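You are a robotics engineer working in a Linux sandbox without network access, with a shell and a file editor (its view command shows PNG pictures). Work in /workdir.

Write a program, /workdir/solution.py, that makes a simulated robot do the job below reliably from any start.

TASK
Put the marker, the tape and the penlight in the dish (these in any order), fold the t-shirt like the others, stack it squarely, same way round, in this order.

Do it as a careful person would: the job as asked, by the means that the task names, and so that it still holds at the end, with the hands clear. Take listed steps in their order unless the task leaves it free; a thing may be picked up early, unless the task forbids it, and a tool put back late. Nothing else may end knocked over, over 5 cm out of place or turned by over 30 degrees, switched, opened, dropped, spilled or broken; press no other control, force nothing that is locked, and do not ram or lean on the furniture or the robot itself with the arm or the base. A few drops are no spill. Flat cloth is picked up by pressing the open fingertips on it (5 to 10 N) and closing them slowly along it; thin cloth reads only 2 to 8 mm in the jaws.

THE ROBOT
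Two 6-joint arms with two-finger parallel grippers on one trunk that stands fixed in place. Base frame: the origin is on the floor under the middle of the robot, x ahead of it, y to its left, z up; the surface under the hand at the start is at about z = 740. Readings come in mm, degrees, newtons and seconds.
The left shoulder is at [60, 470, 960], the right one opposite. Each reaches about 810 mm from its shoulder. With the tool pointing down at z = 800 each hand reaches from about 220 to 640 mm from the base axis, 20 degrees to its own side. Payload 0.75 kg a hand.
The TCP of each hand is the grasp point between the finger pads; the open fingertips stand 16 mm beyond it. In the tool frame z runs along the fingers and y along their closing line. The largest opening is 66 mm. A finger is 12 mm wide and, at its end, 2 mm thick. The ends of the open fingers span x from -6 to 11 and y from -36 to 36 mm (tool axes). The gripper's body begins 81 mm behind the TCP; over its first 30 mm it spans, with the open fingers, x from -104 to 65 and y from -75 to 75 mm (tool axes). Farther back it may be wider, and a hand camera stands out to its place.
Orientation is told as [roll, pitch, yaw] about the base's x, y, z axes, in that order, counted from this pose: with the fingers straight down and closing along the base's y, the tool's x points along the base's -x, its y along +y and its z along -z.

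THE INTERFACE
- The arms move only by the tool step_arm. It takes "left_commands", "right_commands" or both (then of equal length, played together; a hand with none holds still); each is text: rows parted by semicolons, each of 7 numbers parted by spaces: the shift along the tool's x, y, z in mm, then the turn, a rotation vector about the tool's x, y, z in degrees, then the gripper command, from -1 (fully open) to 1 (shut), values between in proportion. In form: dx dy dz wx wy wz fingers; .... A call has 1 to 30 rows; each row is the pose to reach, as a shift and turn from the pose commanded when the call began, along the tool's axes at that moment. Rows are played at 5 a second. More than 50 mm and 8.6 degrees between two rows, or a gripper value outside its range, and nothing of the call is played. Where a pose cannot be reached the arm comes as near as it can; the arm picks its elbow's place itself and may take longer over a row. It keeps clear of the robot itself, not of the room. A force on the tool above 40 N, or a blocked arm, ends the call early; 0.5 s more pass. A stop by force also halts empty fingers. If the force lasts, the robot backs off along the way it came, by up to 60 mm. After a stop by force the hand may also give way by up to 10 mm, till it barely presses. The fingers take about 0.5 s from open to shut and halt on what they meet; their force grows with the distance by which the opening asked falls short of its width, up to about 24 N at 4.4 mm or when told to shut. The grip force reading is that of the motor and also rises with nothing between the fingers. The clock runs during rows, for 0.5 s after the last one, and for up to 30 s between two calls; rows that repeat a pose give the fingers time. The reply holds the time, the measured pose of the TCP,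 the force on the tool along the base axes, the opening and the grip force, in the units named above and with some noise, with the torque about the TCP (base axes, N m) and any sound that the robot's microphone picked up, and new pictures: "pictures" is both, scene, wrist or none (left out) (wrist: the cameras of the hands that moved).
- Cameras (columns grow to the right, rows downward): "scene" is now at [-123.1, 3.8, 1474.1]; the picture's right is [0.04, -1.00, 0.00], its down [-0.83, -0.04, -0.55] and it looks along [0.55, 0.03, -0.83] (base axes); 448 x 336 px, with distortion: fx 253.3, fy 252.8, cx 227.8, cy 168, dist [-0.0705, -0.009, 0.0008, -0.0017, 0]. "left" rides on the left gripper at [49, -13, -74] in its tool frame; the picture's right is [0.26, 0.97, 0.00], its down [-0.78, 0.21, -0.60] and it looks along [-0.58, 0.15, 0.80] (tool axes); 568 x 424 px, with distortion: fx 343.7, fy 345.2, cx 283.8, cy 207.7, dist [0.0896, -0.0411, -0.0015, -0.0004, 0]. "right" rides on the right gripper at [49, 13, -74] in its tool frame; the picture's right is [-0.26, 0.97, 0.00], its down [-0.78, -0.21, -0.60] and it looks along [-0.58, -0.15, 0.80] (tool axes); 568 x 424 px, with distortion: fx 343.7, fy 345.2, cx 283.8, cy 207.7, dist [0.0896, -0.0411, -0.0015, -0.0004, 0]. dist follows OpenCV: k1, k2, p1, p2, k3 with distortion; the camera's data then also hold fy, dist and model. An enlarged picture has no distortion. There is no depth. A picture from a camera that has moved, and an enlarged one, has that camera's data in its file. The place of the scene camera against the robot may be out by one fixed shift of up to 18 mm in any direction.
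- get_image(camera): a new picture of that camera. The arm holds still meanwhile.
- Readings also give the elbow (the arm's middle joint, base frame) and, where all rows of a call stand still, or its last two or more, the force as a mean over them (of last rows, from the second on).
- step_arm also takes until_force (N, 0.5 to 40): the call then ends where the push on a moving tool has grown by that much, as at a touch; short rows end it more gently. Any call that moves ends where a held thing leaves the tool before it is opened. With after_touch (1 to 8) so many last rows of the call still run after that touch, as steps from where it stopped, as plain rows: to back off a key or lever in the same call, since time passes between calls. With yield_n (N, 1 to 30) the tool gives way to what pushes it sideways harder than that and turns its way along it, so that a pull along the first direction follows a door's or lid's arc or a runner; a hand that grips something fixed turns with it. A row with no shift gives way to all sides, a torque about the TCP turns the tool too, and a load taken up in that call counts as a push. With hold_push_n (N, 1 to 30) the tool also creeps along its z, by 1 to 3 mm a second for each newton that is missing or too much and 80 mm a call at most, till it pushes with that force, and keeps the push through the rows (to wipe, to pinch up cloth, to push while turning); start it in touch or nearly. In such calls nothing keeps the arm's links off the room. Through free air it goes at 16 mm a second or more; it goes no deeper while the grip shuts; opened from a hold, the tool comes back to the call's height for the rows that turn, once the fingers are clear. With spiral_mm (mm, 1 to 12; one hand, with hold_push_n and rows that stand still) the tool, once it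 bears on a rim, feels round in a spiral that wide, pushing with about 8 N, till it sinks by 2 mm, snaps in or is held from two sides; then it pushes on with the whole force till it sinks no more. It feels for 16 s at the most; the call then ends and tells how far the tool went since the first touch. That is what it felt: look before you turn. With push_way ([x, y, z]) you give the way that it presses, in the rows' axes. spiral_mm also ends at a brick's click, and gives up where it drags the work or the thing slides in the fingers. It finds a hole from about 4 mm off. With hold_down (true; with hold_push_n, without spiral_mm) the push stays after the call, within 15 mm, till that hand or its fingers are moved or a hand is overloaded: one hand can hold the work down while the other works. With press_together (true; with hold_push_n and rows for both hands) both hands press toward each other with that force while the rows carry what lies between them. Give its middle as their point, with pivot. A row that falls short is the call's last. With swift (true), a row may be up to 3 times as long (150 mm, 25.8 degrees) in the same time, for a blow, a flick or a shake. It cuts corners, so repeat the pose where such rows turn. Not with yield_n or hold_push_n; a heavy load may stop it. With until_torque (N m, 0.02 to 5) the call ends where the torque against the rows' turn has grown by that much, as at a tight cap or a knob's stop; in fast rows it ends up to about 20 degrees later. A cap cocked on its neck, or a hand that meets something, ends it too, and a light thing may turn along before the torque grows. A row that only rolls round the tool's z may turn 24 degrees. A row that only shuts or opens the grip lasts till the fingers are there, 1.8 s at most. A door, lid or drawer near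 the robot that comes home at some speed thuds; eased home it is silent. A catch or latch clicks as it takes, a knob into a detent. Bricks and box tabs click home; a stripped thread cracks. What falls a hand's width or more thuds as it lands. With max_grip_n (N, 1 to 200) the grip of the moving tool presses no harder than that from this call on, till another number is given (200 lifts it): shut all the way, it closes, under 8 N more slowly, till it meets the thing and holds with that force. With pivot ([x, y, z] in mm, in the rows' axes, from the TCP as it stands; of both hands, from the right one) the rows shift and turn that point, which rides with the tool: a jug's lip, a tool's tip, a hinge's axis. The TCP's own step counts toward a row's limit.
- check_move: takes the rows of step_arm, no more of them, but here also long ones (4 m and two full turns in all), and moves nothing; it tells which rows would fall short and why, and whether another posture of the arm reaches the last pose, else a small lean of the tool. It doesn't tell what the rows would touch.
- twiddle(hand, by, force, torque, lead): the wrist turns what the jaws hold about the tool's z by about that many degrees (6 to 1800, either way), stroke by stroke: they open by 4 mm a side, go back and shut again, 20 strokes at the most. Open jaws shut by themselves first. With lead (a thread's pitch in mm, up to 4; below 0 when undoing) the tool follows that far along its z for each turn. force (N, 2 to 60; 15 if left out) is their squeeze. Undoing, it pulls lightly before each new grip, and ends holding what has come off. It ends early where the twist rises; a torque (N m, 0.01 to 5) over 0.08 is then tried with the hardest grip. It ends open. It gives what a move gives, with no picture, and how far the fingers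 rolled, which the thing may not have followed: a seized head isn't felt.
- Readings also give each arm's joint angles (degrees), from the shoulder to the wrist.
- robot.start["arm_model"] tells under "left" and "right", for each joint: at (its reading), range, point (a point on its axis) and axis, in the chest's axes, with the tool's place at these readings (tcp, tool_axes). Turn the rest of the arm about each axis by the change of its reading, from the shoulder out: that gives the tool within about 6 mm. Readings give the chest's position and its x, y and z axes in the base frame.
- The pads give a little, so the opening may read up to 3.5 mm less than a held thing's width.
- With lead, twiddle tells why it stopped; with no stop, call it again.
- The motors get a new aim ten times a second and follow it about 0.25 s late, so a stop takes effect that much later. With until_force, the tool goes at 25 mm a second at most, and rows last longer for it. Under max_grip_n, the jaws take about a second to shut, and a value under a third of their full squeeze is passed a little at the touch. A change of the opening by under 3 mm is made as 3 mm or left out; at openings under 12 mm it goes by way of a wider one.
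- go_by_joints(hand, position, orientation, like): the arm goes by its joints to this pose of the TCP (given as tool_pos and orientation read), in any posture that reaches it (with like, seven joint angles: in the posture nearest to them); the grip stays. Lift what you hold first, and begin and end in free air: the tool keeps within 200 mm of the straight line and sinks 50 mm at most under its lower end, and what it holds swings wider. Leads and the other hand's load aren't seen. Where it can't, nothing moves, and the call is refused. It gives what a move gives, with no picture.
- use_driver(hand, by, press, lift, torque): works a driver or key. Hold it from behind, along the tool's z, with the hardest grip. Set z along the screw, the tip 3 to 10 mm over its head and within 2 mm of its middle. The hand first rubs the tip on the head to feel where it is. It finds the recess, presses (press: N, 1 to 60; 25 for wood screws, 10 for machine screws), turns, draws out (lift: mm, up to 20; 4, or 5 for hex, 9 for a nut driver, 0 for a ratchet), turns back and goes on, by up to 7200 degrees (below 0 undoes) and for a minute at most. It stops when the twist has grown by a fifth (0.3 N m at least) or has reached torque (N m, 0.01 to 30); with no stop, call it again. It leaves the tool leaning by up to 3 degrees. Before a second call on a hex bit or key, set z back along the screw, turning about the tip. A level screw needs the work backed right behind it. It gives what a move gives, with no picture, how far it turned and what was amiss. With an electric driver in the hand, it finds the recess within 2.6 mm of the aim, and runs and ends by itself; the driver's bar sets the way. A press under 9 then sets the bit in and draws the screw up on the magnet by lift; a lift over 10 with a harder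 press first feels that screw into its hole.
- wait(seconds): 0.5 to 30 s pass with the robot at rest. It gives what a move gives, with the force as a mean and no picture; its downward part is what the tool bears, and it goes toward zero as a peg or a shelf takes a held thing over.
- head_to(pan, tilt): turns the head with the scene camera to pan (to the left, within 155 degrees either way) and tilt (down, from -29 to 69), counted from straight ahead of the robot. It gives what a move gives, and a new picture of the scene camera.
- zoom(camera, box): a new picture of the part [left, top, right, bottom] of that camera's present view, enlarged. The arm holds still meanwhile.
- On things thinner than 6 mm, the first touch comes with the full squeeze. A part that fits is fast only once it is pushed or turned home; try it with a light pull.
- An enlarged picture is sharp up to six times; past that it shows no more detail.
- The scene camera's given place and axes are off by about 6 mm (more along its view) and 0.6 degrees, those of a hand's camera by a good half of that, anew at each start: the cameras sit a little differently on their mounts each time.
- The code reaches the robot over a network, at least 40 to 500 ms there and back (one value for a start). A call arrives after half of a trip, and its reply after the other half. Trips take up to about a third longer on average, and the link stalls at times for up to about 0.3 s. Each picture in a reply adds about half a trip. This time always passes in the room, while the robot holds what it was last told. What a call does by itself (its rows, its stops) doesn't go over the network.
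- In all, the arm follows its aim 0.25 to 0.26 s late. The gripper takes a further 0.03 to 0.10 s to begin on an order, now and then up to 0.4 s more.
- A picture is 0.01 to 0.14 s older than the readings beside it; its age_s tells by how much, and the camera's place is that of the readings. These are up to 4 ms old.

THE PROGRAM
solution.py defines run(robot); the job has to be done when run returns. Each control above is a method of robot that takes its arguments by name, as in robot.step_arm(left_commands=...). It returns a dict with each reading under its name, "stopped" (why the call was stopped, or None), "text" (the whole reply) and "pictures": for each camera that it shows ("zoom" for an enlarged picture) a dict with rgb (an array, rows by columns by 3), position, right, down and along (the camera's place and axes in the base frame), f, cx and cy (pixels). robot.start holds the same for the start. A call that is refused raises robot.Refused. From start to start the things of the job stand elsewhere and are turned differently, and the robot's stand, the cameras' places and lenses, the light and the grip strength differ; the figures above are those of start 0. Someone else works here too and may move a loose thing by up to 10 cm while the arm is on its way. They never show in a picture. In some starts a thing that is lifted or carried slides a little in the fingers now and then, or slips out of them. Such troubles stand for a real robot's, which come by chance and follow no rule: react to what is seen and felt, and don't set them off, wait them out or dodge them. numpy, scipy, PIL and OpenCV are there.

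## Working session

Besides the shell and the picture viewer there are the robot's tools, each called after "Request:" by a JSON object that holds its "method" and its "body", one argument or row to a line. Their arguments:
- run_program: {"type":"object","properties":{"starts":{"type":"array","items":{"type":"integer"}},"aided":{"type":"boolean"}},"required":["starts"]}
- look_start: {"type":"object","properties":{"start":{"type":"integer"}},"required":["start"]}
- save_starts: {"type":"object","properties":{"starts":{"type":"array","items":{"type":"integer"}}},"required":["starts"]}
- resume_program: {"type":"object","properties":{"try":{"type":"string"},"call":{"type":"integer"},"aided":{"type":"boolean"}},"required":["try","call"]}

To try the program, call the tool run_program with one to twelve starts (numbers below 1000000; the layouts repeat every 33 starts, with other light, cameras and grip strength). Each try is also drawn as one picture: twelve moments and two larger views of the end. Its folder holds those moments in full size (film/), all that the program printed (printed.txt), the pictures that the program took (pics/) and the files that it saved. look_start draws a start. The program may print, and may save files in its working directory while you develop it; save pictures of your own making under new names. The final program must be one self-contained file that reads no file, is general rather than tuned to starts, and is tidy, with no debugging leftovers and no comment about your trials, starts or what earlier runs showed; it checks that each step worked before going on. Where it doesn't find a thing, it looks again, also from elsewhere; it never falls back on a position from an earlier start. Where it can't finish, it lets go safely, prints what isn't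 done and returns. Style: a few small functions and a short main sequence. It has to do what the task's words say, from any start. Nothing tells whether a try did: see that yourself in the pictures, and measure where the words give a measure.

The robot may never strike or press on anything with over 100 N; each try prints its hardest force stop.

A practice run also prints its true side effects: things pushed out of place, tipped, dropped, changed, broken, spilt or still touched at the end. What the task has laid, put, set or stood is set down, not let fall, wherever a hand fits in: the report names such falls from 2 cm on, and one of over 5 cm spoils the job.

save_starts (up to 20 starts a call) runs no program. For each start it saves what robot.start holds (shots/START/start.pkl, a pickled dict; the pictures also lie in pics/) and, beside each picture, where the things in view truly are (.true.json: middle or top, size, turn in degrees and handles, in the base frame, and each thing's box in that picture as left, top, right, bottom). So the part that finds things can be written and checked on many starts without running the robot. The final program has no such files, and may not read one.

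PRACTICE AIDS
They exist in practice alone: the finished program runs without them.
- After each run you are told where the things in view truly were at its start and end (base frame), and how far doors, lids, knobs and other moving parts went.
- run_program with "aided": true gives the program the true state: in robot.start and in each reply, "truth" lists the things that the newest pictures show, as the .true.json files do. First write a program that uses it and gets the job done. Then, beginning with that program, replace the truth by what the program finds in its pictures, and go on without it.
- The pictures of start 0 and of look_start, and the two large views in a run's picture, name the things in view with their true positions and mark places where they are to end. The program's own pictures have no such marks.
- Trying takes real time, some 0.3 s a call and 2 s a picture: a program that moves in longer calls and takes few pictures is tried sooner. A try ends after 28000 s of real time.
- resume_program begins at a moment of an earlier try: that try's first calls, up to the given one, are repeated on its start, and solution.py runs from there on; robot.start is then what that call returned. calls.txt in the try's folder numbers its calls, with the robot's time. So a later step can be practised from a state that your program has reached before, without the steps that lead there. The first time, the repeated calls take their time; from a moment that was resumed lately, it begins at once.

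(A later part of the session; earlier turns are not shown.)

View /workdir/dev/out/m0.png

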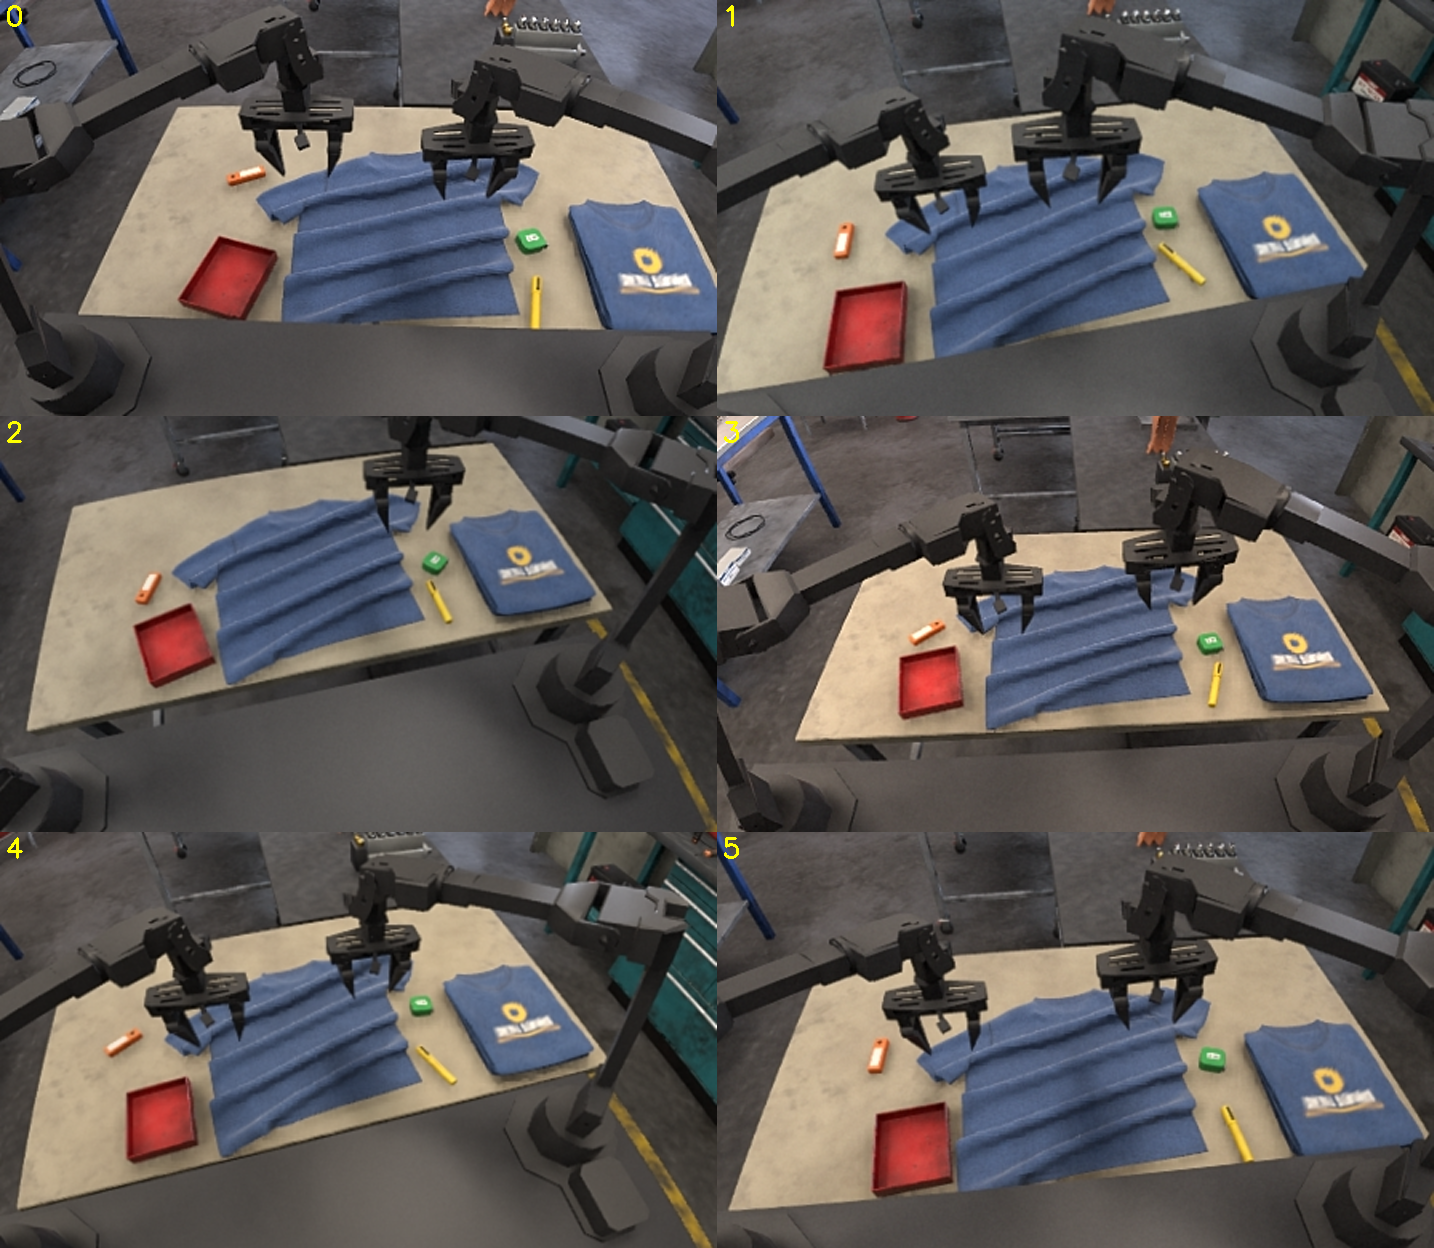

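View /workdir/dev/out/m6.png

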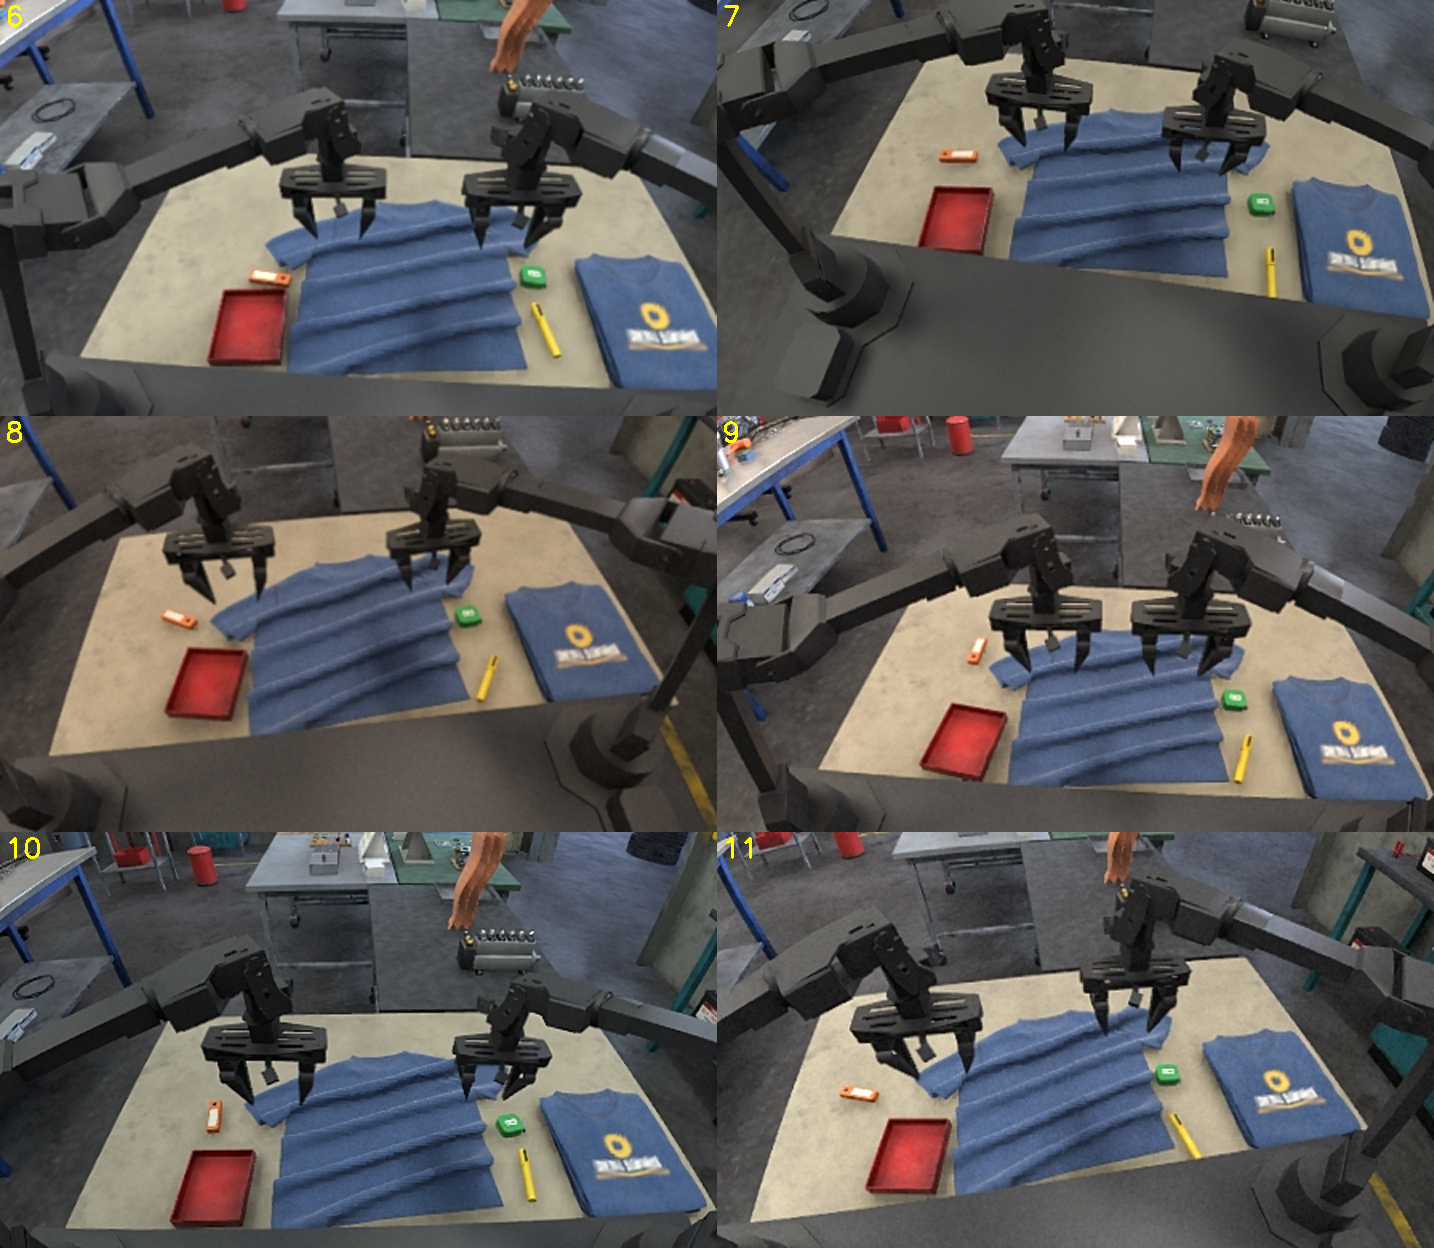

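View /workdir/dev/out/m18.png

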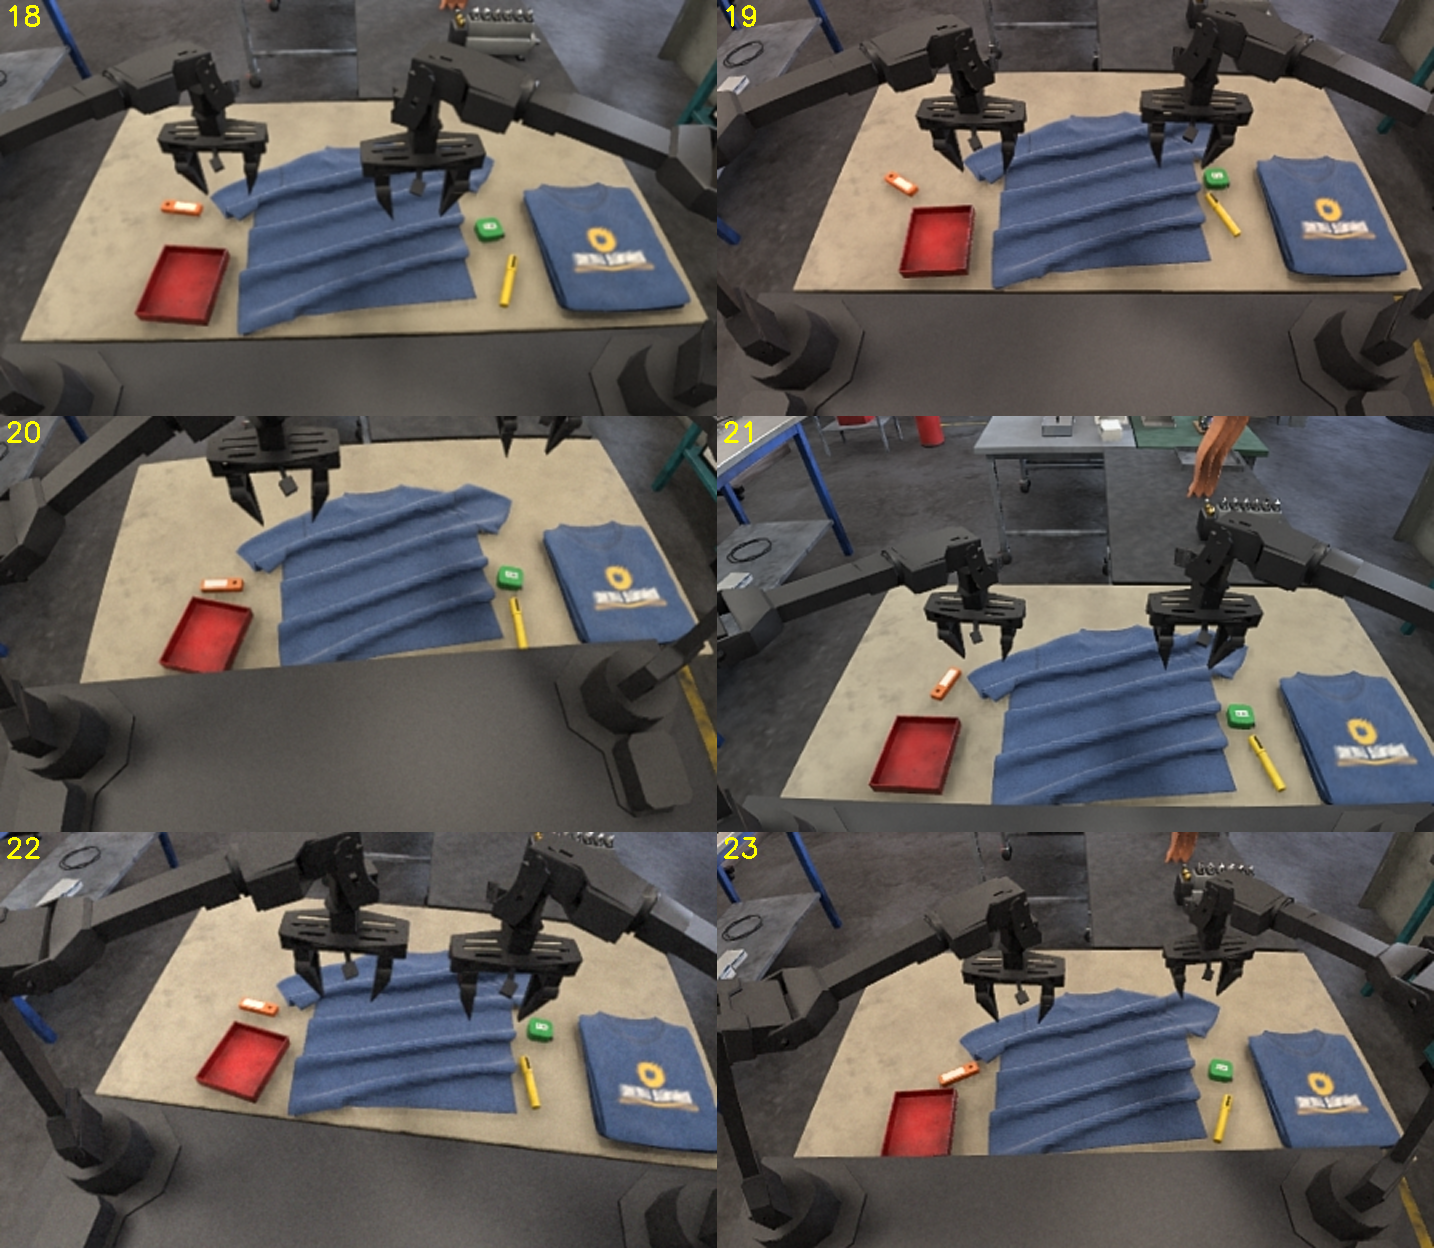

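```bash
cd /workdir; cat > dev/lib0.py <<'E'
import math, time, pickle
import numpy as np, cv2
from scipy.spatial.transform import Rotation as Rot, Slerp
from PIL import Image
TABLE=740.0
DOWN=np.diag([-1.0,1.0,-1.0])
SH={'left':np.array([60.,470.,960.]),'right':np.array([60.,-470.,960.])}
def rpy2R(o): return Rot.from_euler('xyz',o,degrees=True).as_matrix()@DOWN
def R2rpy(R): return Rot.from_matrix(R@DOWN.T).as_euler('xyz',degrees=True)
def ori(yaw=0,lean=0,toward=0):
    t=math.radians(toward)
    return Rot.from_rotvec(math.radians(lean)*np.array([math.sin(t),-math.cos(t),0])).as_matrix()@rpy2R([0,0,yaw])
class Bot:
    def __init__(s,robot):
        s.r=robot; s.last=robot.start; s.n=0
        s.cmd={h:[s.pos(h),s.rot(h)] for h in SH}; s.g={h:-1.0 for h in SH}
    def pos(s,h): return np.array(s.last[h+'_tool_pos'],float)
    def rot(s,h): return rpy2R(s.last[h+'_orientation'])
    def show(s,tag,hs=('left','right')):
        l=s.last
        for h in hs:
            print(f"{tag} t={l['t']:.1f} {h[0]} p={l[h+'_tool_pos']} err={np.round(s.pos(h)-s.cmd[h][0],1)} o={l[h+'_orientation']} F={l[h+'_force']} w={l[h+'_width']} g={l[h+'_grasp_force']} stop={l['stopped']}")
    def rows(s,paths,**kw):
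        n=len(next(iter(paths.values())))
        for i in range(0,n,30):
            a={}
            for h,P in paths.items():
                p0,R0=s.cmd[h]
                a[h+'_commands']='; '.join(' '.join('%.3f'%v for v in [*(R0.T@(p-p0)),*Rot.from_matrix(R0.T@R).as_rotvec(degrees=True),g]) for p,R,g in P[i:i+30])
            s.last=s.r.step_arm(**a,**kw)
            for h,P in paths.items():
                p,R,g=P[i:i+30][-1]; s.cmd[h]=[np.array(p,float),R]; s.g[h]=g
                if s.last['stopped']: s.cmd[h]=[s.pos(h),s.rot(h)]
            if s.last['stopped']: break
        return s.last
    def go(s,step=40,hold=0,kw={},**ways):
        ways={h:(w if isinstance(w,list) else [w]) for h,w in ways.items()}
        cur={h:(s.cmd[h][0],s.cmd[h][1],s.g[h]) for h in ways}; out={h:[] for h in ways}
        for k in range(len(next(iter(ways.values())))):
            nx={}
            n=1
            for h in ways:
                w=list(ways[h][k])+[None]*2
                nx[h]=tuple(cur[h][i] if w[i] is None else (np.array(w[i],float) if i<2 else w[i]) for i in range(3))
                n=max(n,math.ceil(np.linalg.norm(nx[h][0]-cur[h][0])/step),math.ceil(np.degrees(Rot.from_matrix(cur[h][1].T@nx[h][1]).magnitude())/8.3))
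            for h in ways:
                rv=Rot.from_matrix(cur[h][1].T@nx[h][1]).as_rotvec()
                for j in range(1,n+1):
                    f=j/n
                    out[h].append((cur[h][0]+f*(nx[h][0]-cur[h][0]),cur[h][1]@Rot.from_rotvec(f*rv).as_matrix(),cur[h][2]+f*(nx[h][2]-cur[h][2])))
            cur=nx
        for h in ways: out[h]+= [out[h][-1]]*hold
        return s.rows(out,**kw)
    def save(s,name,pic):
        pickle.dump(pic,open(name+'.pkl','wb'))
    def snap(s,name,cam='scene',box=None):
        p=(s.r.get_image(camera=cam)['pictures'][cam] if box is None else s.r.zoom(camera=cam,box=box)['pictures']['zoom'])
        s.save(name,p); return p
E
cat > dev/e1.py <<'E'
def run(robot):
    b=Bot(robot); T=time.time()
    print(robot.start.keys())
    b.go(left=([300,470,1050],ori(0)),right=([300,-470,1050],ori(0)),hold=2); b.show('side'); print(b.last['text']); print(time.time()-T)
    r=robot.head_to(pan=0,tilt=50); print(r['text']); b.save('h',r['pictures']['scene']); print(time.time()-T)
    b.go(left=([150,750,1050],ori(70)),right=([150,-750,1050],ori(-70)),hold=2); b.show('side'); print(time.time()-T)
    b.snap('s0')
    p=b.snap('z0',box=[120,100,340,265]); print({k:(v if k!='rgb' else v.shape) for k,v in p.items()}); print(time.time()-T)
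    r=robot.head_to(pan=-45,tilt=47)
    p=b.snap('z1',box=[164,110,304,215]); print({k:(v if k!='rgb' else v.shape) for k,v in p.items()}); print(time.time()-T)
    r=robot.head_to(pan=0,tilt=69)
    b.go(left=([300,470,1050],ori(0)),right=([300,-470,1050],ori(0)),hold=2)
    b.go(left=([330,100,900],ori(180-50)),right=([400,-380,880],ori(-90)),hold=2,kw=dict(pictures='both')); b.show('look'); print(time.time()-T)
    print(robot.check_move(right_commands='0 500 0 0 0 0 -1')['text'])
    print(robot.wait(seconds=5)['text']); print(time.time()-T)
    print(robot.start.get('truth'))
E
cat dev/lib0.py dev/e1.py > solution.py
```

```text
(no output)
```

Request:
{"method": "run_program", "body": {
  "starts": [4]
}}

```text
start 4: the program ran to its end; ended at 24 s after 12 calls; force stops 0; side effects: none; picture: runs/004_start4/film.png
truly, at the start (base frame, mm): marker middle [333.0, -336.0, 751.0], turned 21.0 degrees; dish top [358.0, 297.0, 744.0], turned -87.0 degrees; tape middle [522.0, -369.0, 753.0], turned -98.0 degrees; penlight middle [615.0, 398.0, 749.0], turned -59.0 degrees; work t-shirt middle [540.0, -58.0, 750.0], its own corners (two of the hem, then the upper outer ends) [[302.0, -292.0, 742.0], [231.0, 175.0, 750.0], [619.0, 280.0, 747.0], [729.0, -398.0, 744.0]], the middle of its top edge [773.0, -59.0, 742.0], 73% lying open; dish middle [358.0, 297.0, 755.0], turned -87.0 degrees
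truly, at the end (base frame, mm): marker middle [333.0, -336.0, 751.0], turned 21.0 degrees; dish top [358.0, 297.0, 744.0], turned -87.0 degrees; tape middle [522.0, -369.0, 753.0], turned -98.0 degrees; penlight middle [615.0, 398.0, 749.0], turned -59.0 degrees; work t-shirt middle [540.0, -58.0, 750.0], its own corners (two of the hem, then the upper outer ends) [[302.0, -292.0, 742.0], [231.0, 175.0, 750.0], [619.0, 280.0, 747.0], [729.0, -398.0, 744.0]], the middle of its top edge [773.0, -59.0, 742.0], 73% lying open; folded t-shirt middle [432.0, -586.0, 769.0], turned -89.0 degrees; dish middle [358.0, 297.0, 755.0], turned -87.0 degrees; folded t-shirt middle [450.0, -593.0, 749.0], turned -91.0 degrees
 -0.6]
left_elbow: [2.0, 469.8, 1260.0]
right_tool_pos: [301.5, -469.6, 1048.6]
right_orientation: [0.8, 0.1, 0.0]
right_force: [5.8, -0.1, 2.4]
right_moment: [-0.09, -0.22, -0.03]
right_width: 66.0
right_grasp_force: 0.1
right_joint angles: [-0.6, -22.2, 0.0, 114.5, 0.8, 87.8, -0.7]
right_elbow: [2.1, -468.9, 1260.1]
chest position: [-0.1, -0.0, 960.0]
chest axes: [[1.0, 0.0, 0.0], [0.0, 1.0, 0.0], [0.0, 0.0, 1.0]]
head pan, tilt: [-0.1, 50.0]
5.977686882019043
side t=7.3 l p=[149.9, 745.9, 1040.6] err=[-0.1 -4.1 -9.4] o=[-0.9, 1.6, 69.8] F=[-2.0, -3.8, -2.5] w=66.0 g=0.1 stop=None
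side t=7.3 r p=[149.4, -746.8, 1041.0] err=[-0.6  3.2 -9. ] o=[1.2, 1.6, -69.5] F=[-2.2, 6.2, -2.4] w=66.0 g=0.1 stop=None
9.811687707901001
{'position': array([-1.1460e+02, -2.0000e-01,  1.4839e+03]), 'right': array([-0.0015, -1.    ,  0.    ]), 'down': array([-0.7655,  0.0011, -0.6434]), 'along': array([ 0.6434, -0.001 , -0.7655]), 'f': 452.5, 'cx': 218.5, 'cy': 136.6, 'age_s': 0.025, 'rgb': (333, 448, 3)}
11.969354152679443
{'position': array([-139.1,  -67.8, 1488.8]), 'right': array([-0.7061, -0.7081,  0.    ]), 'down': array([-0.518 ,  0.5165, -0.6819]), 'along': array([ 0.4828, -0.4815, -0.7315]), 'f': 723.5, 'cx': 203.6, 'cy': 184.1, 'age_s': 0.035, 'rgb': (333, 448, 3)}
15.43042278289795
look t=18.3 l p=[329.1, 120.7, 909.2] err=[-0.9 20.7  9.2] o=[0.0, 0.4, 122.9] F=[-4.4, 6.6, -0.5] w=66.0 g=0.2 stop=None
look t=18.3 r p=[396.5, -380.6, 881.2] err=[-3.5 -0.6  1.2] o=[-0.6, 0.7, -89.9] F=[-5.2, -1.6, 0.7] w=66.0 g=0.1 stop=None
23.633185148239136
right hand would fall short: row 1 (row 1: the arm is stretched; short by 254.0 mm and 0.0 degrees; no clear posture reaches the last pose from here)
t: 24.4
left_tool_pos: [329.6, 120.0, 909.5]
left_orientation: [0.0, 0.5, 122.9]
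left_force: [-3.8, 4.2, -0.6]
left_mean force: [-4.26, 5.66, -0.24]
left_moment: [-0.05, -0.09, -0.01]
left_width: 66.0
left_grasp_force: 0.1
left_joint angles: [52.4, 20.6, 0.0, 91.1, 0.0, 67.8, 175.2]
left_elbow: [157.8, 342.2, 1219.9]
right_tool_pos: [398.5, -379.4, 881.1]
right_orientation: [0.0, 0.5, -89.9]
right_force: [-2.1, -1.6, 1.5]
right_mean force: [-2.85, -1.05, 1.3]
right_moment: [0.03, 0.19, -0.03]
right_width: 66.0
right_grasp_force: 0.1
right_joint angles: [14.7, 8.1, 0.0, 115.9, 0.7, 55.9, 104.2]
right_elbow: [158.1, -444.0, 1249.0]
chest position: [-0.1, -0.0, 960.0]
chest axes: [[1.0, 0.0, 0.0], [0.0, 1.0, 0.0], [0.0, 0.0, 1.0]]
head pan, tilt: [0.0, 68.9]
27.230175256729126
None
```

```bash
cd /workdir; ls -R runs/004_start4 | head -70; cat runs/004_start4/calls.txt | cut -c1-200; head -12 runs/004_start4/printed.txt
```

```text
runs/004_start4:
calls.txt
film
film.png
h.pkl
pics
printed.txt
s0.pkl
solution.py
z0.pkl
z1.pkl

runs/004_start4/film:
00_0s.png
01_4s.png
02_4s.png
03_7s.png
04_9s.png
05_9s.png
06_11s.png
07_11s.png
08_18s.png
09_24s.png
10_24s.png
11_24s.png

runs/004_start4/pics:
000_left.json
000_left.png
000_right.json
000_right.png
000_scene.json
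000_scene.png
002_scene.json
002_scene.png
004_scene.json
004_scene.png
005_zoom.json
005_zoom.png
006_scene.json
006_scene.png
007_zoom.json
007_zoom.png
008_scene.json
008_scene.png
010_left.json
010_left.png
010_right.json
010_right.png
010_scene.json
010_scene.png
1 3.0 s step_arm
2 4.4 s head_to
3 7.3 s step_arm
4 7.5 s get_image
5 7.7 s zoom
6 9.5 s head_to
7 9.7 s zoom
8 11.5 s head_to
9 14.4 s step_arm
10 18.3 s step_arm
11 18.7 s check_move
12 24.4 s wait
dict_keys(['stopped', 'text', 't', 'left_tool_pos', 'left_orientation', 'left_force', 'left_moment', 'left_width', 'left_grasp_force', 'left_joint angles', 'left_elbow', 'right_tool_pos', 'right_orientation', 'right_force', 'right_moment', 'right_width', 'right_grasp_force', 'right_joint angles', 'right_elbow', 'chest position', 'chest axes', 'head pan, tilt', 'pictures', 'arm_model'])
side t=3.0 l p=[301.3, 469.8, 1048.1] err=[ 1.3 -0.2 -1.9] o=[-0.7, 0.1, 0.0] F=[6.6, 0.0, 2.1] w=66.0 g=0.0 stop=None
side t=3.0 r p=[301.8, -469.6, 1048.8] err=[ 1.8  0.4 -1.2] o=[0.8, 0.0, 0.0] F=[6.7, 0.2, 2.1] w=66.0 g=0.1 stop=None
t: 3.0
left_tool_pos: [301.3, 469.8, 1048.1]
left_orientation: [-0.7, 0.1, 0.0]
left_force: [6.6, 0.0, 2.1]
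left_mean force: [5.79, 0.16, 2.18]
left_moment: [0.09, -0.19, 0.0]
left_width: 66.0
left_grasp_force: 0.0
left_joint angles: [-0.5, -22.2, 0.0, 114.6, 0.7, 87.7, -0.6]
```

View /workdir/runs/004_start4/film.png

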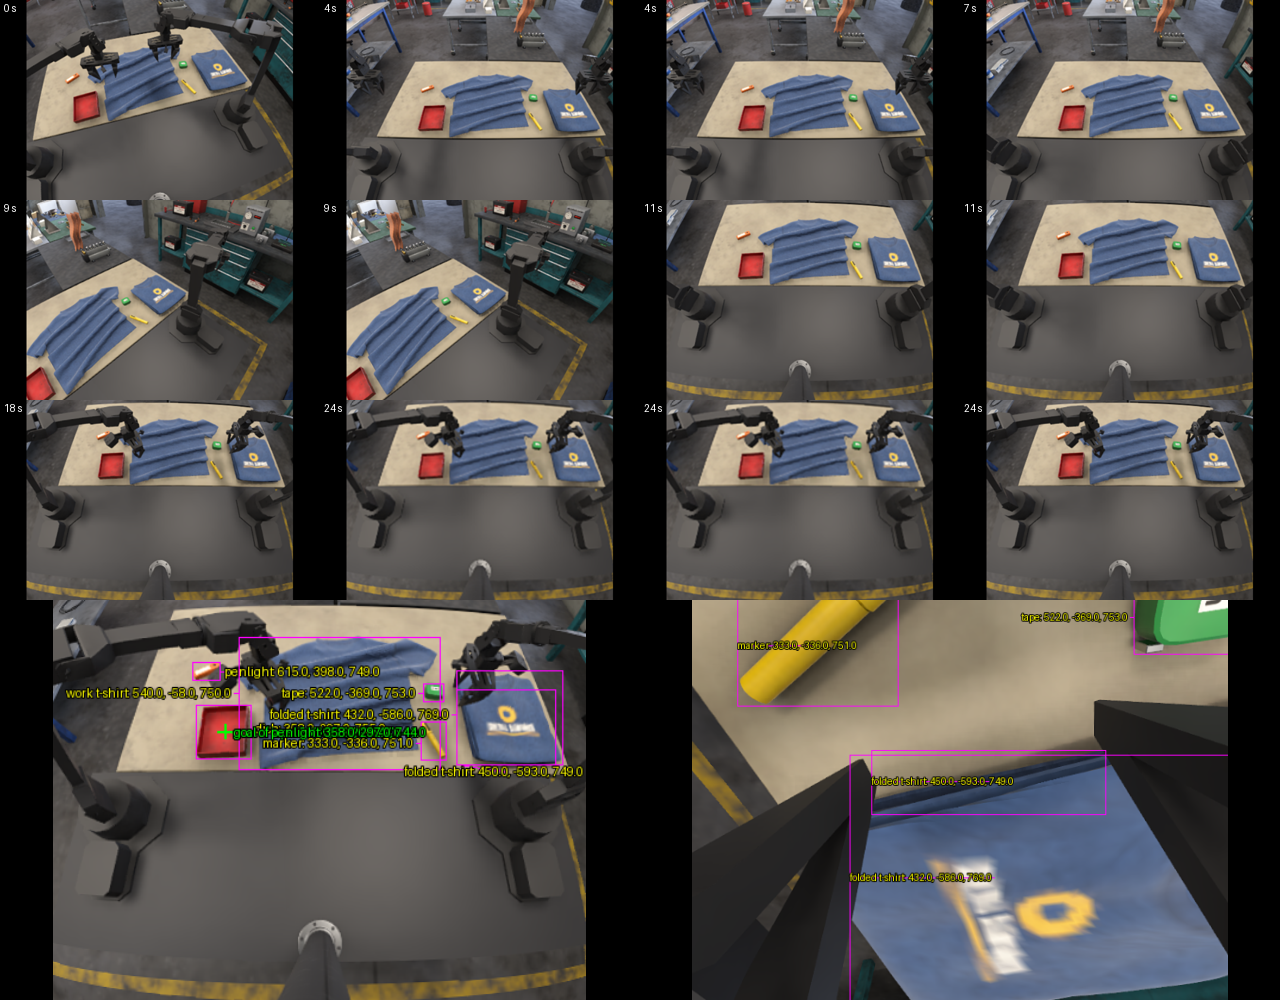

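```bash
cd /workdir; cat > dev/viz.py <<'E'
import pickle,json,sys,glob,numpy as np,cv2
from PIL import Image
def loadpic(f):
    if f.endswith('.pkl'): return pickle.load(open(f,'rb'))
    d=json.load(open(f[:-4]+'.json')); d={k:(np.array(v) if isinstance(v,list) else v) for k,v in d.items()}
    d['rgb']=np.array(Image.open(f).convert('RGB')); return d
def project(p,P):
    d=np.asarray(P,float)-p['position']; z=d@p['along']; z=np.where(z>1,z,np.nan)
    x=d@p['right']/z; y=d@p['down']/z
    if 'dist' in p:
        k1,k2,p1,p2,k3=p['dist']; r=x*x+y*y; r=np.where(r<2,r,np.nan); f=1+k1*r+k2*r*r+k3*r**3
        x,y=x*f+2*p1*x*y+p2*(r+2*x*x),y*f+p1*(r+2*y*y)+2*p2*x*y
    return np.stack([p['cx']+p['f']*x,p['cy']+p.get('fy',p['f'])*y],-1)
def ortho(pics,z=742,xr=(100,1050),yr=(-850,750),res=1.25,grid=True):
    xs=np.arange(xr[1],xr[0],-res); ys=np.arange(yr[1],yr[0],-res)
    X,Y=np.meshgrid(xs,ys,indexing='ij'); out=np.zeros(X.shape+(3,),np.uint8)
    for p in pics:
        uv=np.nan_to_num(project(p,np.stack([X,Y,X*0+z],-1)),nan=-9).astype(np.float32)-0.0
        h,w=p['rgb'].shape[:2]; ok=(uv[...,0]>=0)&(uv[...,0]<w-1)&(uv[...,1]>=0)&(uv[...,1]<h-1)
        out[ok]=cv2.remap(p['rgb'],uv[...,0],uv[...,1],cv2.INTER_CUBIC)[ok]
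    if grid:
        g=out.copy()
        for x in range(int(np.ceil(xr[0]/100))*100,xr[1],100):
            r=int((xr[1]-x)/res); cv2.line(g,(0,r),(g.shape[1],r),(255,255,255),1); cv2.putText(out,str(x),(2,r-2),0,.4,(255,255,0),1); cv2.putText(g,str(x),(2,r-2),0,.4,(255,255,0),1)
        for y in range(int(np.ceil(yr[0]/100))*100,yr[1],100):
            c=int((yr[1]-y)/res); cv2.line(g,(c,0),(c,g.shape[0]),(255,255,255),1); cv2.putText(out,str(y),(c+2,12),0,.4,(255,255,0),1); cv2.putText(g,str(y),(c+2,12),0,.4,(255,255,0),1)
        out=cv2.addWeighted(out,.75,g,.25,0)
    return out
def sheet(ims,cols,fn,w=None):
    if w: ims=[cv2.resize(i,(w,int(i.shape[0]*w/i.shape[1])),interpolation=cv2.INTER_AREA if w<i.shape[1] else cv2.INTER_CUBIC) for i in ims]
    H=max(i.shape[0] for i in ims); W=max(i.shape[1] for i in ims); rows=-(-len(ims)//cols)
    o=np.zeros((H*rows,W*cols,3),np.uint8)
    for k,i in enumerate(ims): o[k//cols*H:k//cols*H+i.shape[0],k%cols*W:k%cols*W+i.shape[1]]=i
    Image.fromarray(o).save(fn)
def label(im,t):
    im=im.copy(); cv2.putText(im,t,(30,34),0,.6,(0,0,0),4); cv2.putText(im,t,(30,34),0,.6,(255,255,0),1); return im
E
cd dev; python3 -c "
from viz import *
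r='../runs/004_start4/'
Image.fromarray(ortho([loadpic(r+n+'.pkl') for n in ('s0','z0','z1')])).save('out/a.png')
sheet([loadpic(r+'pics/'+n+'.png')['rgb'] for n in ('007_zoom','010_left')],2,'out/b.png',640)
"
```

```text
(no output)
```

View /workdir/dev/out/a.png

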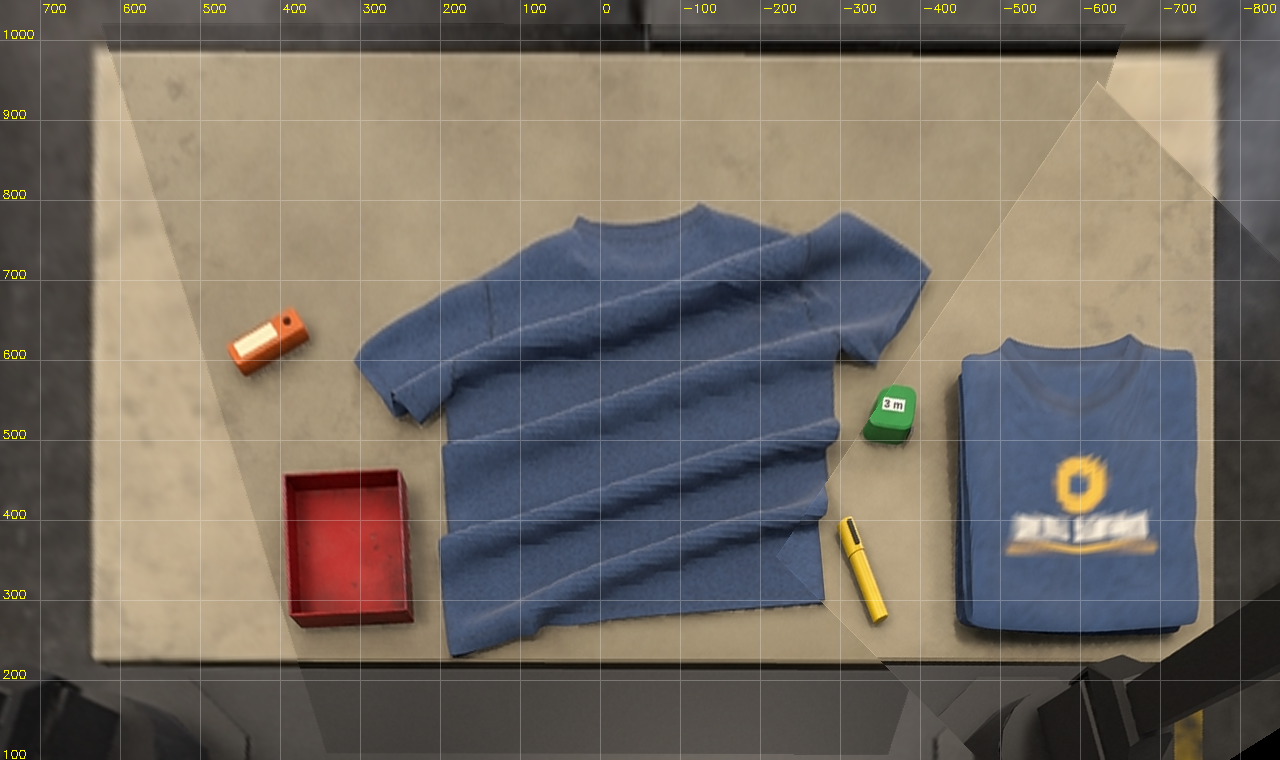

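View /workdir/dev/out/b.png

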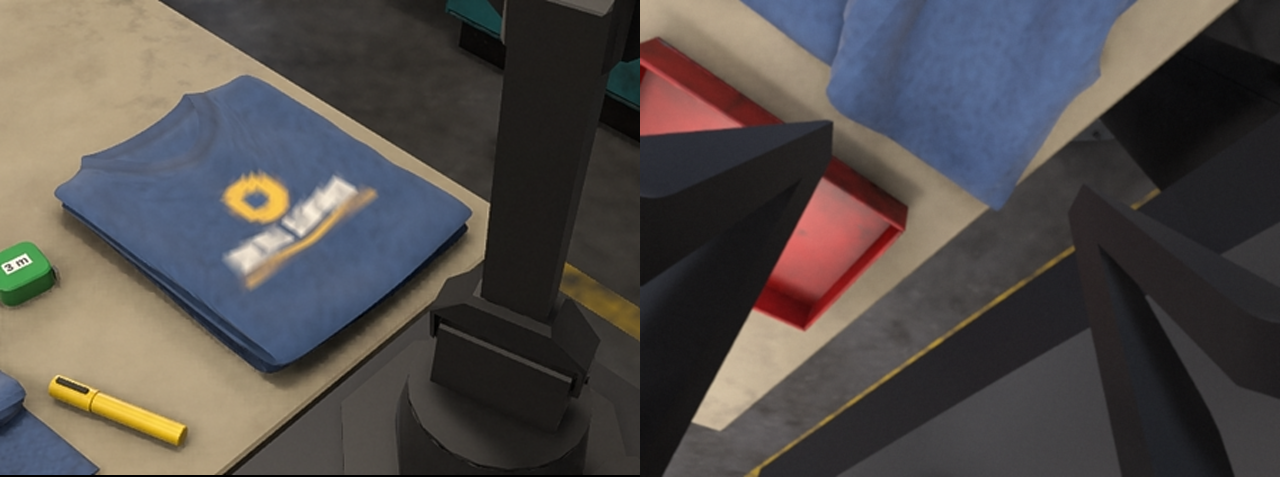

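```bash
cd /workdir; cat > dev/e2.py <<'E'
def run(robot):
    b=Bot(robot); T=time.time()
    robot.head_to(pan=0,tilt=45)
    L=np.array([300,130,800.]); Rr=np.array([335,-235,800.])
    b.go(left=(L,ori(0)),right=(Rr,ori(0)),hold=2,kw=dict(pictures='wrist')); b.show('above'); print(time.time()-T)
    for z in (770,760,755,750,745,740):
        L[2]=Rr[2]=z
        b.go(left=(L,),right=(Rr,),hold=3,step=10); b.show('z%d'%z); print(b.last['left_mean force'],b.last['right_mean force'])
    b.snap('wl','left'); b.snap('wr','right'); print(time.time()-T)
    b.rows({h:[(b.cmd[h][0],b.cmd[h][1],g) for g in list(np.linspace(-1,1,10))+[1,1]] for h in SH}); b.show('shut'); print(time.time()-T)
    b.snap('wl2','left'); b.snap('wr2','right')
    for z in (800,950,1150):
        L[2]=Rr[2]=z
        b.go(left=(L,),right=(Rr,),hold=2,step=25); b.show('z%d'%z); print(time.time()-T)
        b.snap('s%d'%z,box=[110,70,350,250])
E
cat dev/lib0.py dev/e2.py > solution.py
```

```text
(no output)
```

Request:
{"method": "run_program", "body": {
  "starts": [4]
}}

```text
start 4: the program ran to its end; ended at 31 s after 19 calls; force stops 1, the hardest at 40 N; side effects: crew tee is still touched; picture: runs/005_start4/film.png
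truly, at the start (base frame, mm): marker middle [333.0, -336.0, 751.0], turned 21.0 degrees; dish top [358.0, 297.0, 744.0], turned -87.0 degrees; tape middle [522.0, -369.0, 753.0], turned -98.0 degrees; penlight middle [615.0, 398.0, 749.0], turned -59.0 degrees; work t-shirt middle [540.0, -58.0, 750.0], its own corners (two of the hem, then the upper outer ends) [[302.0, -292.0, 742.0], [231.0, 175.0, 750.0], [619.0, 280.0, 747.0], [729.0, -398.0, 744.0]], the middle of its top edge [773.0, -59.0, 742.0], 73% lying open; dish middle [358.0, 297.0, 755.0], turned -87.0 degrees
truly, at the end (base frame, mm): marker middle [333.0, -336.0, 751.0], turned 21.0 degrees; dish top [358.0, 297.0, 744.0], turned -87.0 degrees; tape middle [522.0, -369.0, 753.0], turned -98.0 degrees; penlight middle [615.0, 398.0, 749.0], turned -59.0 degrees; work t-shirt middle [431.0, -24.0, 874.0], its own corners (two of the hem, then the upper outer ends) [[287.0, -233.0, 1097.0], [229.0, 144.0, 1113.0], [477.0, 325.0, 744.0], [583.0, -342.0, 745.0]], the middle of its top edge [652.0, 10.0, 742.0], 57% lying open; dish middle [358.0, 297.0, 755.0], turned -87.0 degrees
 l p=[302.6, 128.5, 760.2] err=[ 2.6 -1.5  5.2] o=[-0.1, -0.2, -0.3] F=[-1.7, 1.7, 2.2] w=66.0 g=0.2 stop=None
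z755 t=8.6 r p=[337.1, -231.3, 760.1] err=[2.1 3.7 5.1] o=[0.3, -0.4, 0.1] F=[-0.4, 0.4, 4.8] w=66.0 g=0.0 stop=None
[-0.68, 1.77, 3.51] [0.3, 0.14, 4.78]
z750 t=10.1 l p=[302.9, 127.7, 757.1] err=[ 2.9 -2.3  7.1] o=[-0.2, -0.3, -0.2] F=[-1.9, 2.7, 9.0] w=66.0 g=0.1 stop=None
z750 t=10.1 r p=[337.8, -231.1, 759.6] err=[2.8 3.9 9.6] o=[0.5, -0.6, -0.2] F=[-3.8, -2.1, 21.1] w=66.0 g=0.0 stop=None
[-1.35, 2.62, 7.56] [-3.44, -2.85, 19.14]
z745 t=11.5 l p=[303.7, 127.1, 757.1] err=[ 3.7 -2.9 12.1] o=[-0.5, -0.5, -0.1] F=[-3.2, 5.3, 17.7] w=66.0 g=0.1 stop=None
z745 t=11.5 r p=[339.0, -230.1, 759.4] err=[ 4.   4.9 14.4] o=[0.7, -0.9, -0.5] F=[-6.0, -5.8, 29.1] w=66.0 g=0.2 stop=None
[-3.29, 4.87, 17.84] [-6.09, -5.54, 29.83]
z740 t=12.7 l p=[304.5, 125.9, 757.3] err=[0. 0. 0.] o=[-0.8, -0.7, 0.2] F=[0.1, -0.1, 4.3] w=66.0 g=0.1 stop=stopped in row 3 (right hand): the force on the tool passed its limit at 40 N (the readings are from after the stop); the commanded pose is now the measured one
z740 t=12.7 r p=[340.3, -229.1, 760.0] err=[0. 0. 0.] o=[1.0, -1.2, -0.6] F=[-2.3, -1.7, 4.0] w=65.7 g=0.0 stop=stopped in row 3 (right hand): the force on the tool passed its limit at 40 N (the readings are from after the stop); the commanded pose is now the measured one
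[-4.42, 7.61, 25.27] [-9.25, -7.05, 37.62]
129.83610725402832
shut t=23.0 l p=[304.7, 125.6, 757.5] err=[ 0.2 -0.3  0.2] o=[-0.9, -0.7, 0.2] F=[-1.3, 1.8, 1.1] w=3.3 g=26.2 stop=None
shut t=23.0 r p=[341.2, -229.0, 760.2] err=[0.9 0.1 0.2] o=[1.1, -1.4, -0.5] F=[-0.7, -1.0, 0.3] w=3.6 g=25.2 stop=None
288.7131414413452
z800 t=24.9 l p=[300.8, 130.2, 793.6] err=[ 0.8  0.2 -6.4] o=[-0.4, -0.3, 0.3] F=[4.2, -6.1, -5.1] w=3.3 g=25.6 stop=None
z800 t=24.9 r p=[335.2, -234.2, 796.2] err=[ 0.2  0.8 -3.8] o=[0.8, -1.1, -0.5] F=[5.2, 5.4, -6.6] w=3.6 g=25.5 stop=None
324.37001371383667
z950 t=27.4 l p=[297.2, 130.7, 940.4] err=[-2.8  0.7 -9.6] o=[0.1, 0.1, 0.1] F=[0.8, -1.8, -5.1] w=3.3 g=26.1 stop=None
z950 t=27.4 r p=[332.4, -236.3, 942.7] err=[-2.6 -1.3 -7.3] o=[0.3, -0.5, -0.6] F=[0.4, 1.4, -4.9] w=3.6 g=25.2 stop=None
358.53124499320984
z1150 t=30.3 l p=[297.0, 129.8, 1148.7] err=[-3.  -0.2 -1.3] o=[-0.9, -0.7, -0.1] F=[-5.6, 7.6, -8.1] w=3.3 g=25.8 stop=None
z1150 t=30.3 r p=[332.5, -236.4, 1148.9] err=[-2.5 -1.4 -1.1] o=[1.0, -1.3, -0.6] F=[-5.5, -5.4, -7.4] w=3.6 g=25.6 stop=None
397.63849568367004
```

```bash
cd /workdir; which gcc cc g++ clang tcc rustc go as ld node java; head -14 runs/005_start4/printed.txt; cat runs/005_start4/calls.txt | tr '\n' ';'; cd dev;  python3 -c "
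from viz import *
r='../runs/005_start4/'
sheet([loadpic(r+n+'.pkl')['rgb'] for n in ('wl','wr','wl2','wr2','s950','s1150')],2,'out/b.png',640)
"
```

```text
above t=3.6 l p=[303.9, 126.8, 806.3] err=[ 3.9 -3.2  6.3] o=[-0.4, -0.4, -0.3] F=[1.5, -0.2, 3.2] w=66.0 g=0.1 stop=None
above t=3.6 r p=[336.5, -231.8, 805.2] err=[1.5 3.2 5.2] o=[0.4, -0.5, 0.1] F=[2.0, 2.4, 3.5] w=66.0 g=0.1 stop=None
11.955540418624878
z770 t=5.7 l p=[302.9, 128.4, 775.2] err=[ 2.9 -1.6  5.2] o=[-0.2, -0.3, -0.3] F=[-1.1, 0.6, 2.8] w=66.0 g=0.1 stop=None
z770 t=5.7 r p=[337.3, -231.3, 774.9] err=[2.3 3.7 4.9] o=[0.4, -0.5, 0.1] F=[1.7, 0.7, 3.7] w=66.0 g=0.0 stop=None
[0.63, -0.4, 3.31] [0.83, 1.34, 3.2]
z760 t=7.1 l p=[302.6, 128.6, 764.9] err=[ 2.6 -1.4  4.9] o=[-0.1, -0.2, -0.3] F=[-1.2, 2.0, 2.4] w=66.0 g=0.0 stop=None
z760 t=7.1 r p=[336.9, -231.6, 764.6] err=[1.9 3.4 4.6] o=[0.3, -0.4, 0.1] F=[0.3, 0.5, 3.4] w=66.0 g=0.0 stop=None
[-0.73, 1.12, 3.26] [0.35, 0.19, 3.14]
z755 t=8.6 l p=[302.6, 128.5, 760.2] err=[ 2.6 -1.5  5.2] o=[-0.1, -0.2, -0.3] F=[-1.7, 1.7, 2.2] w=66.0 g=0.2 stop=None
z755 t=8.6 r p=[337.1, -231.3, 760.1] err=[2.1 3.7 5.1] o=[0.3, -0.4, 0.1] F=[-0.4, 0.4, 4.8] w=66.0 g=0.0 stop=None
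[-0.68, 1.77, 3.51] [0.3, 0.14, 4.78]
z750 t=10.1 l p=[302.9, 127.7, 757.1] err=[ 2.9 -2.3  7.1] o=[-0.2, -0.3, -0.2] F=[-1.9, 2.7, 9.0] w=66.0 g=0.1 stop=None
z750 t=10.1 r p=[337.8, -231.1, 759.6] err=[2.8 3.9 9.6] o=[0.5, -0.6, -0.2] F=[-3.8, -2.1, 21.1] w=66.0 g=0.0 stop=None
1 1.3 s head_to;2 3.6 s step_arm;3 5.7 s step_arm;4 7.1 s step_arm;5 8.6 s step_arm;6 10.1 s step_arm;7 11.5 s step_arm;8 12.7 s step_arm;9 12.8 s get_image;10 13.1 s get_image;11 23.0 s step_arm;12 23.1 s get_image;13 23.4 s get_image;14 24.9 s step_arm;15 25.1 s zoom;16 27.4 s step_arm;17 27.6 s zoom;18 30.3 s step_arm;19 30.5 s zoom;which: no gcc in (/usr/local/sbin:/usr/local/bin:/usr/sbin:/usr/bin:/sbin:/bin)
which: no cc in (/usr/local/sbin:/usr/local/bin:/usr/sbin:/usr/bin:/sbin:/bin)
which: no g++ in (/usr/local/sbin:/usr/local/bin:/usr/sbin:/usr/bin:/sbin:/bin)
which: no clang in (/usr/local/sbin:/usr/local/bin:/usr/sbin:/usr/bin:/sbin:/bin)
which: no tcc in (/usr/local/sbin:/usr/local/bin:/usr/sbin:/usr/bin:/sbin:/bin)
which: no rustc in (/usr/local/sbin:/usr/local/bin:/usr/sbin:/usr/bin:/sbin:/bin)
which: no go in (/usr/local/sbin:/usr/local/bin:/usr/sbin:/usr/bin:/sbin:/bin)
which: no as in (/usr/local/sbin:/usr/local/bin:/usr/sbin:/usr/bin:/sbin:/bin)
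which: no ld in (/usr/local/sbin:/usr/local/bin:/usr/sbin:/usr/bin:/sbin:/bin)
which: no node in (/usr/local/sbin:/usr/local/bin:/usr/sbin:/usr/bin:/sbin:/bin)
which: no java in (/usr/local/sbin:/usr/local/bin:/usr/sbin:/usr/bin:/sbin:/bin)
```

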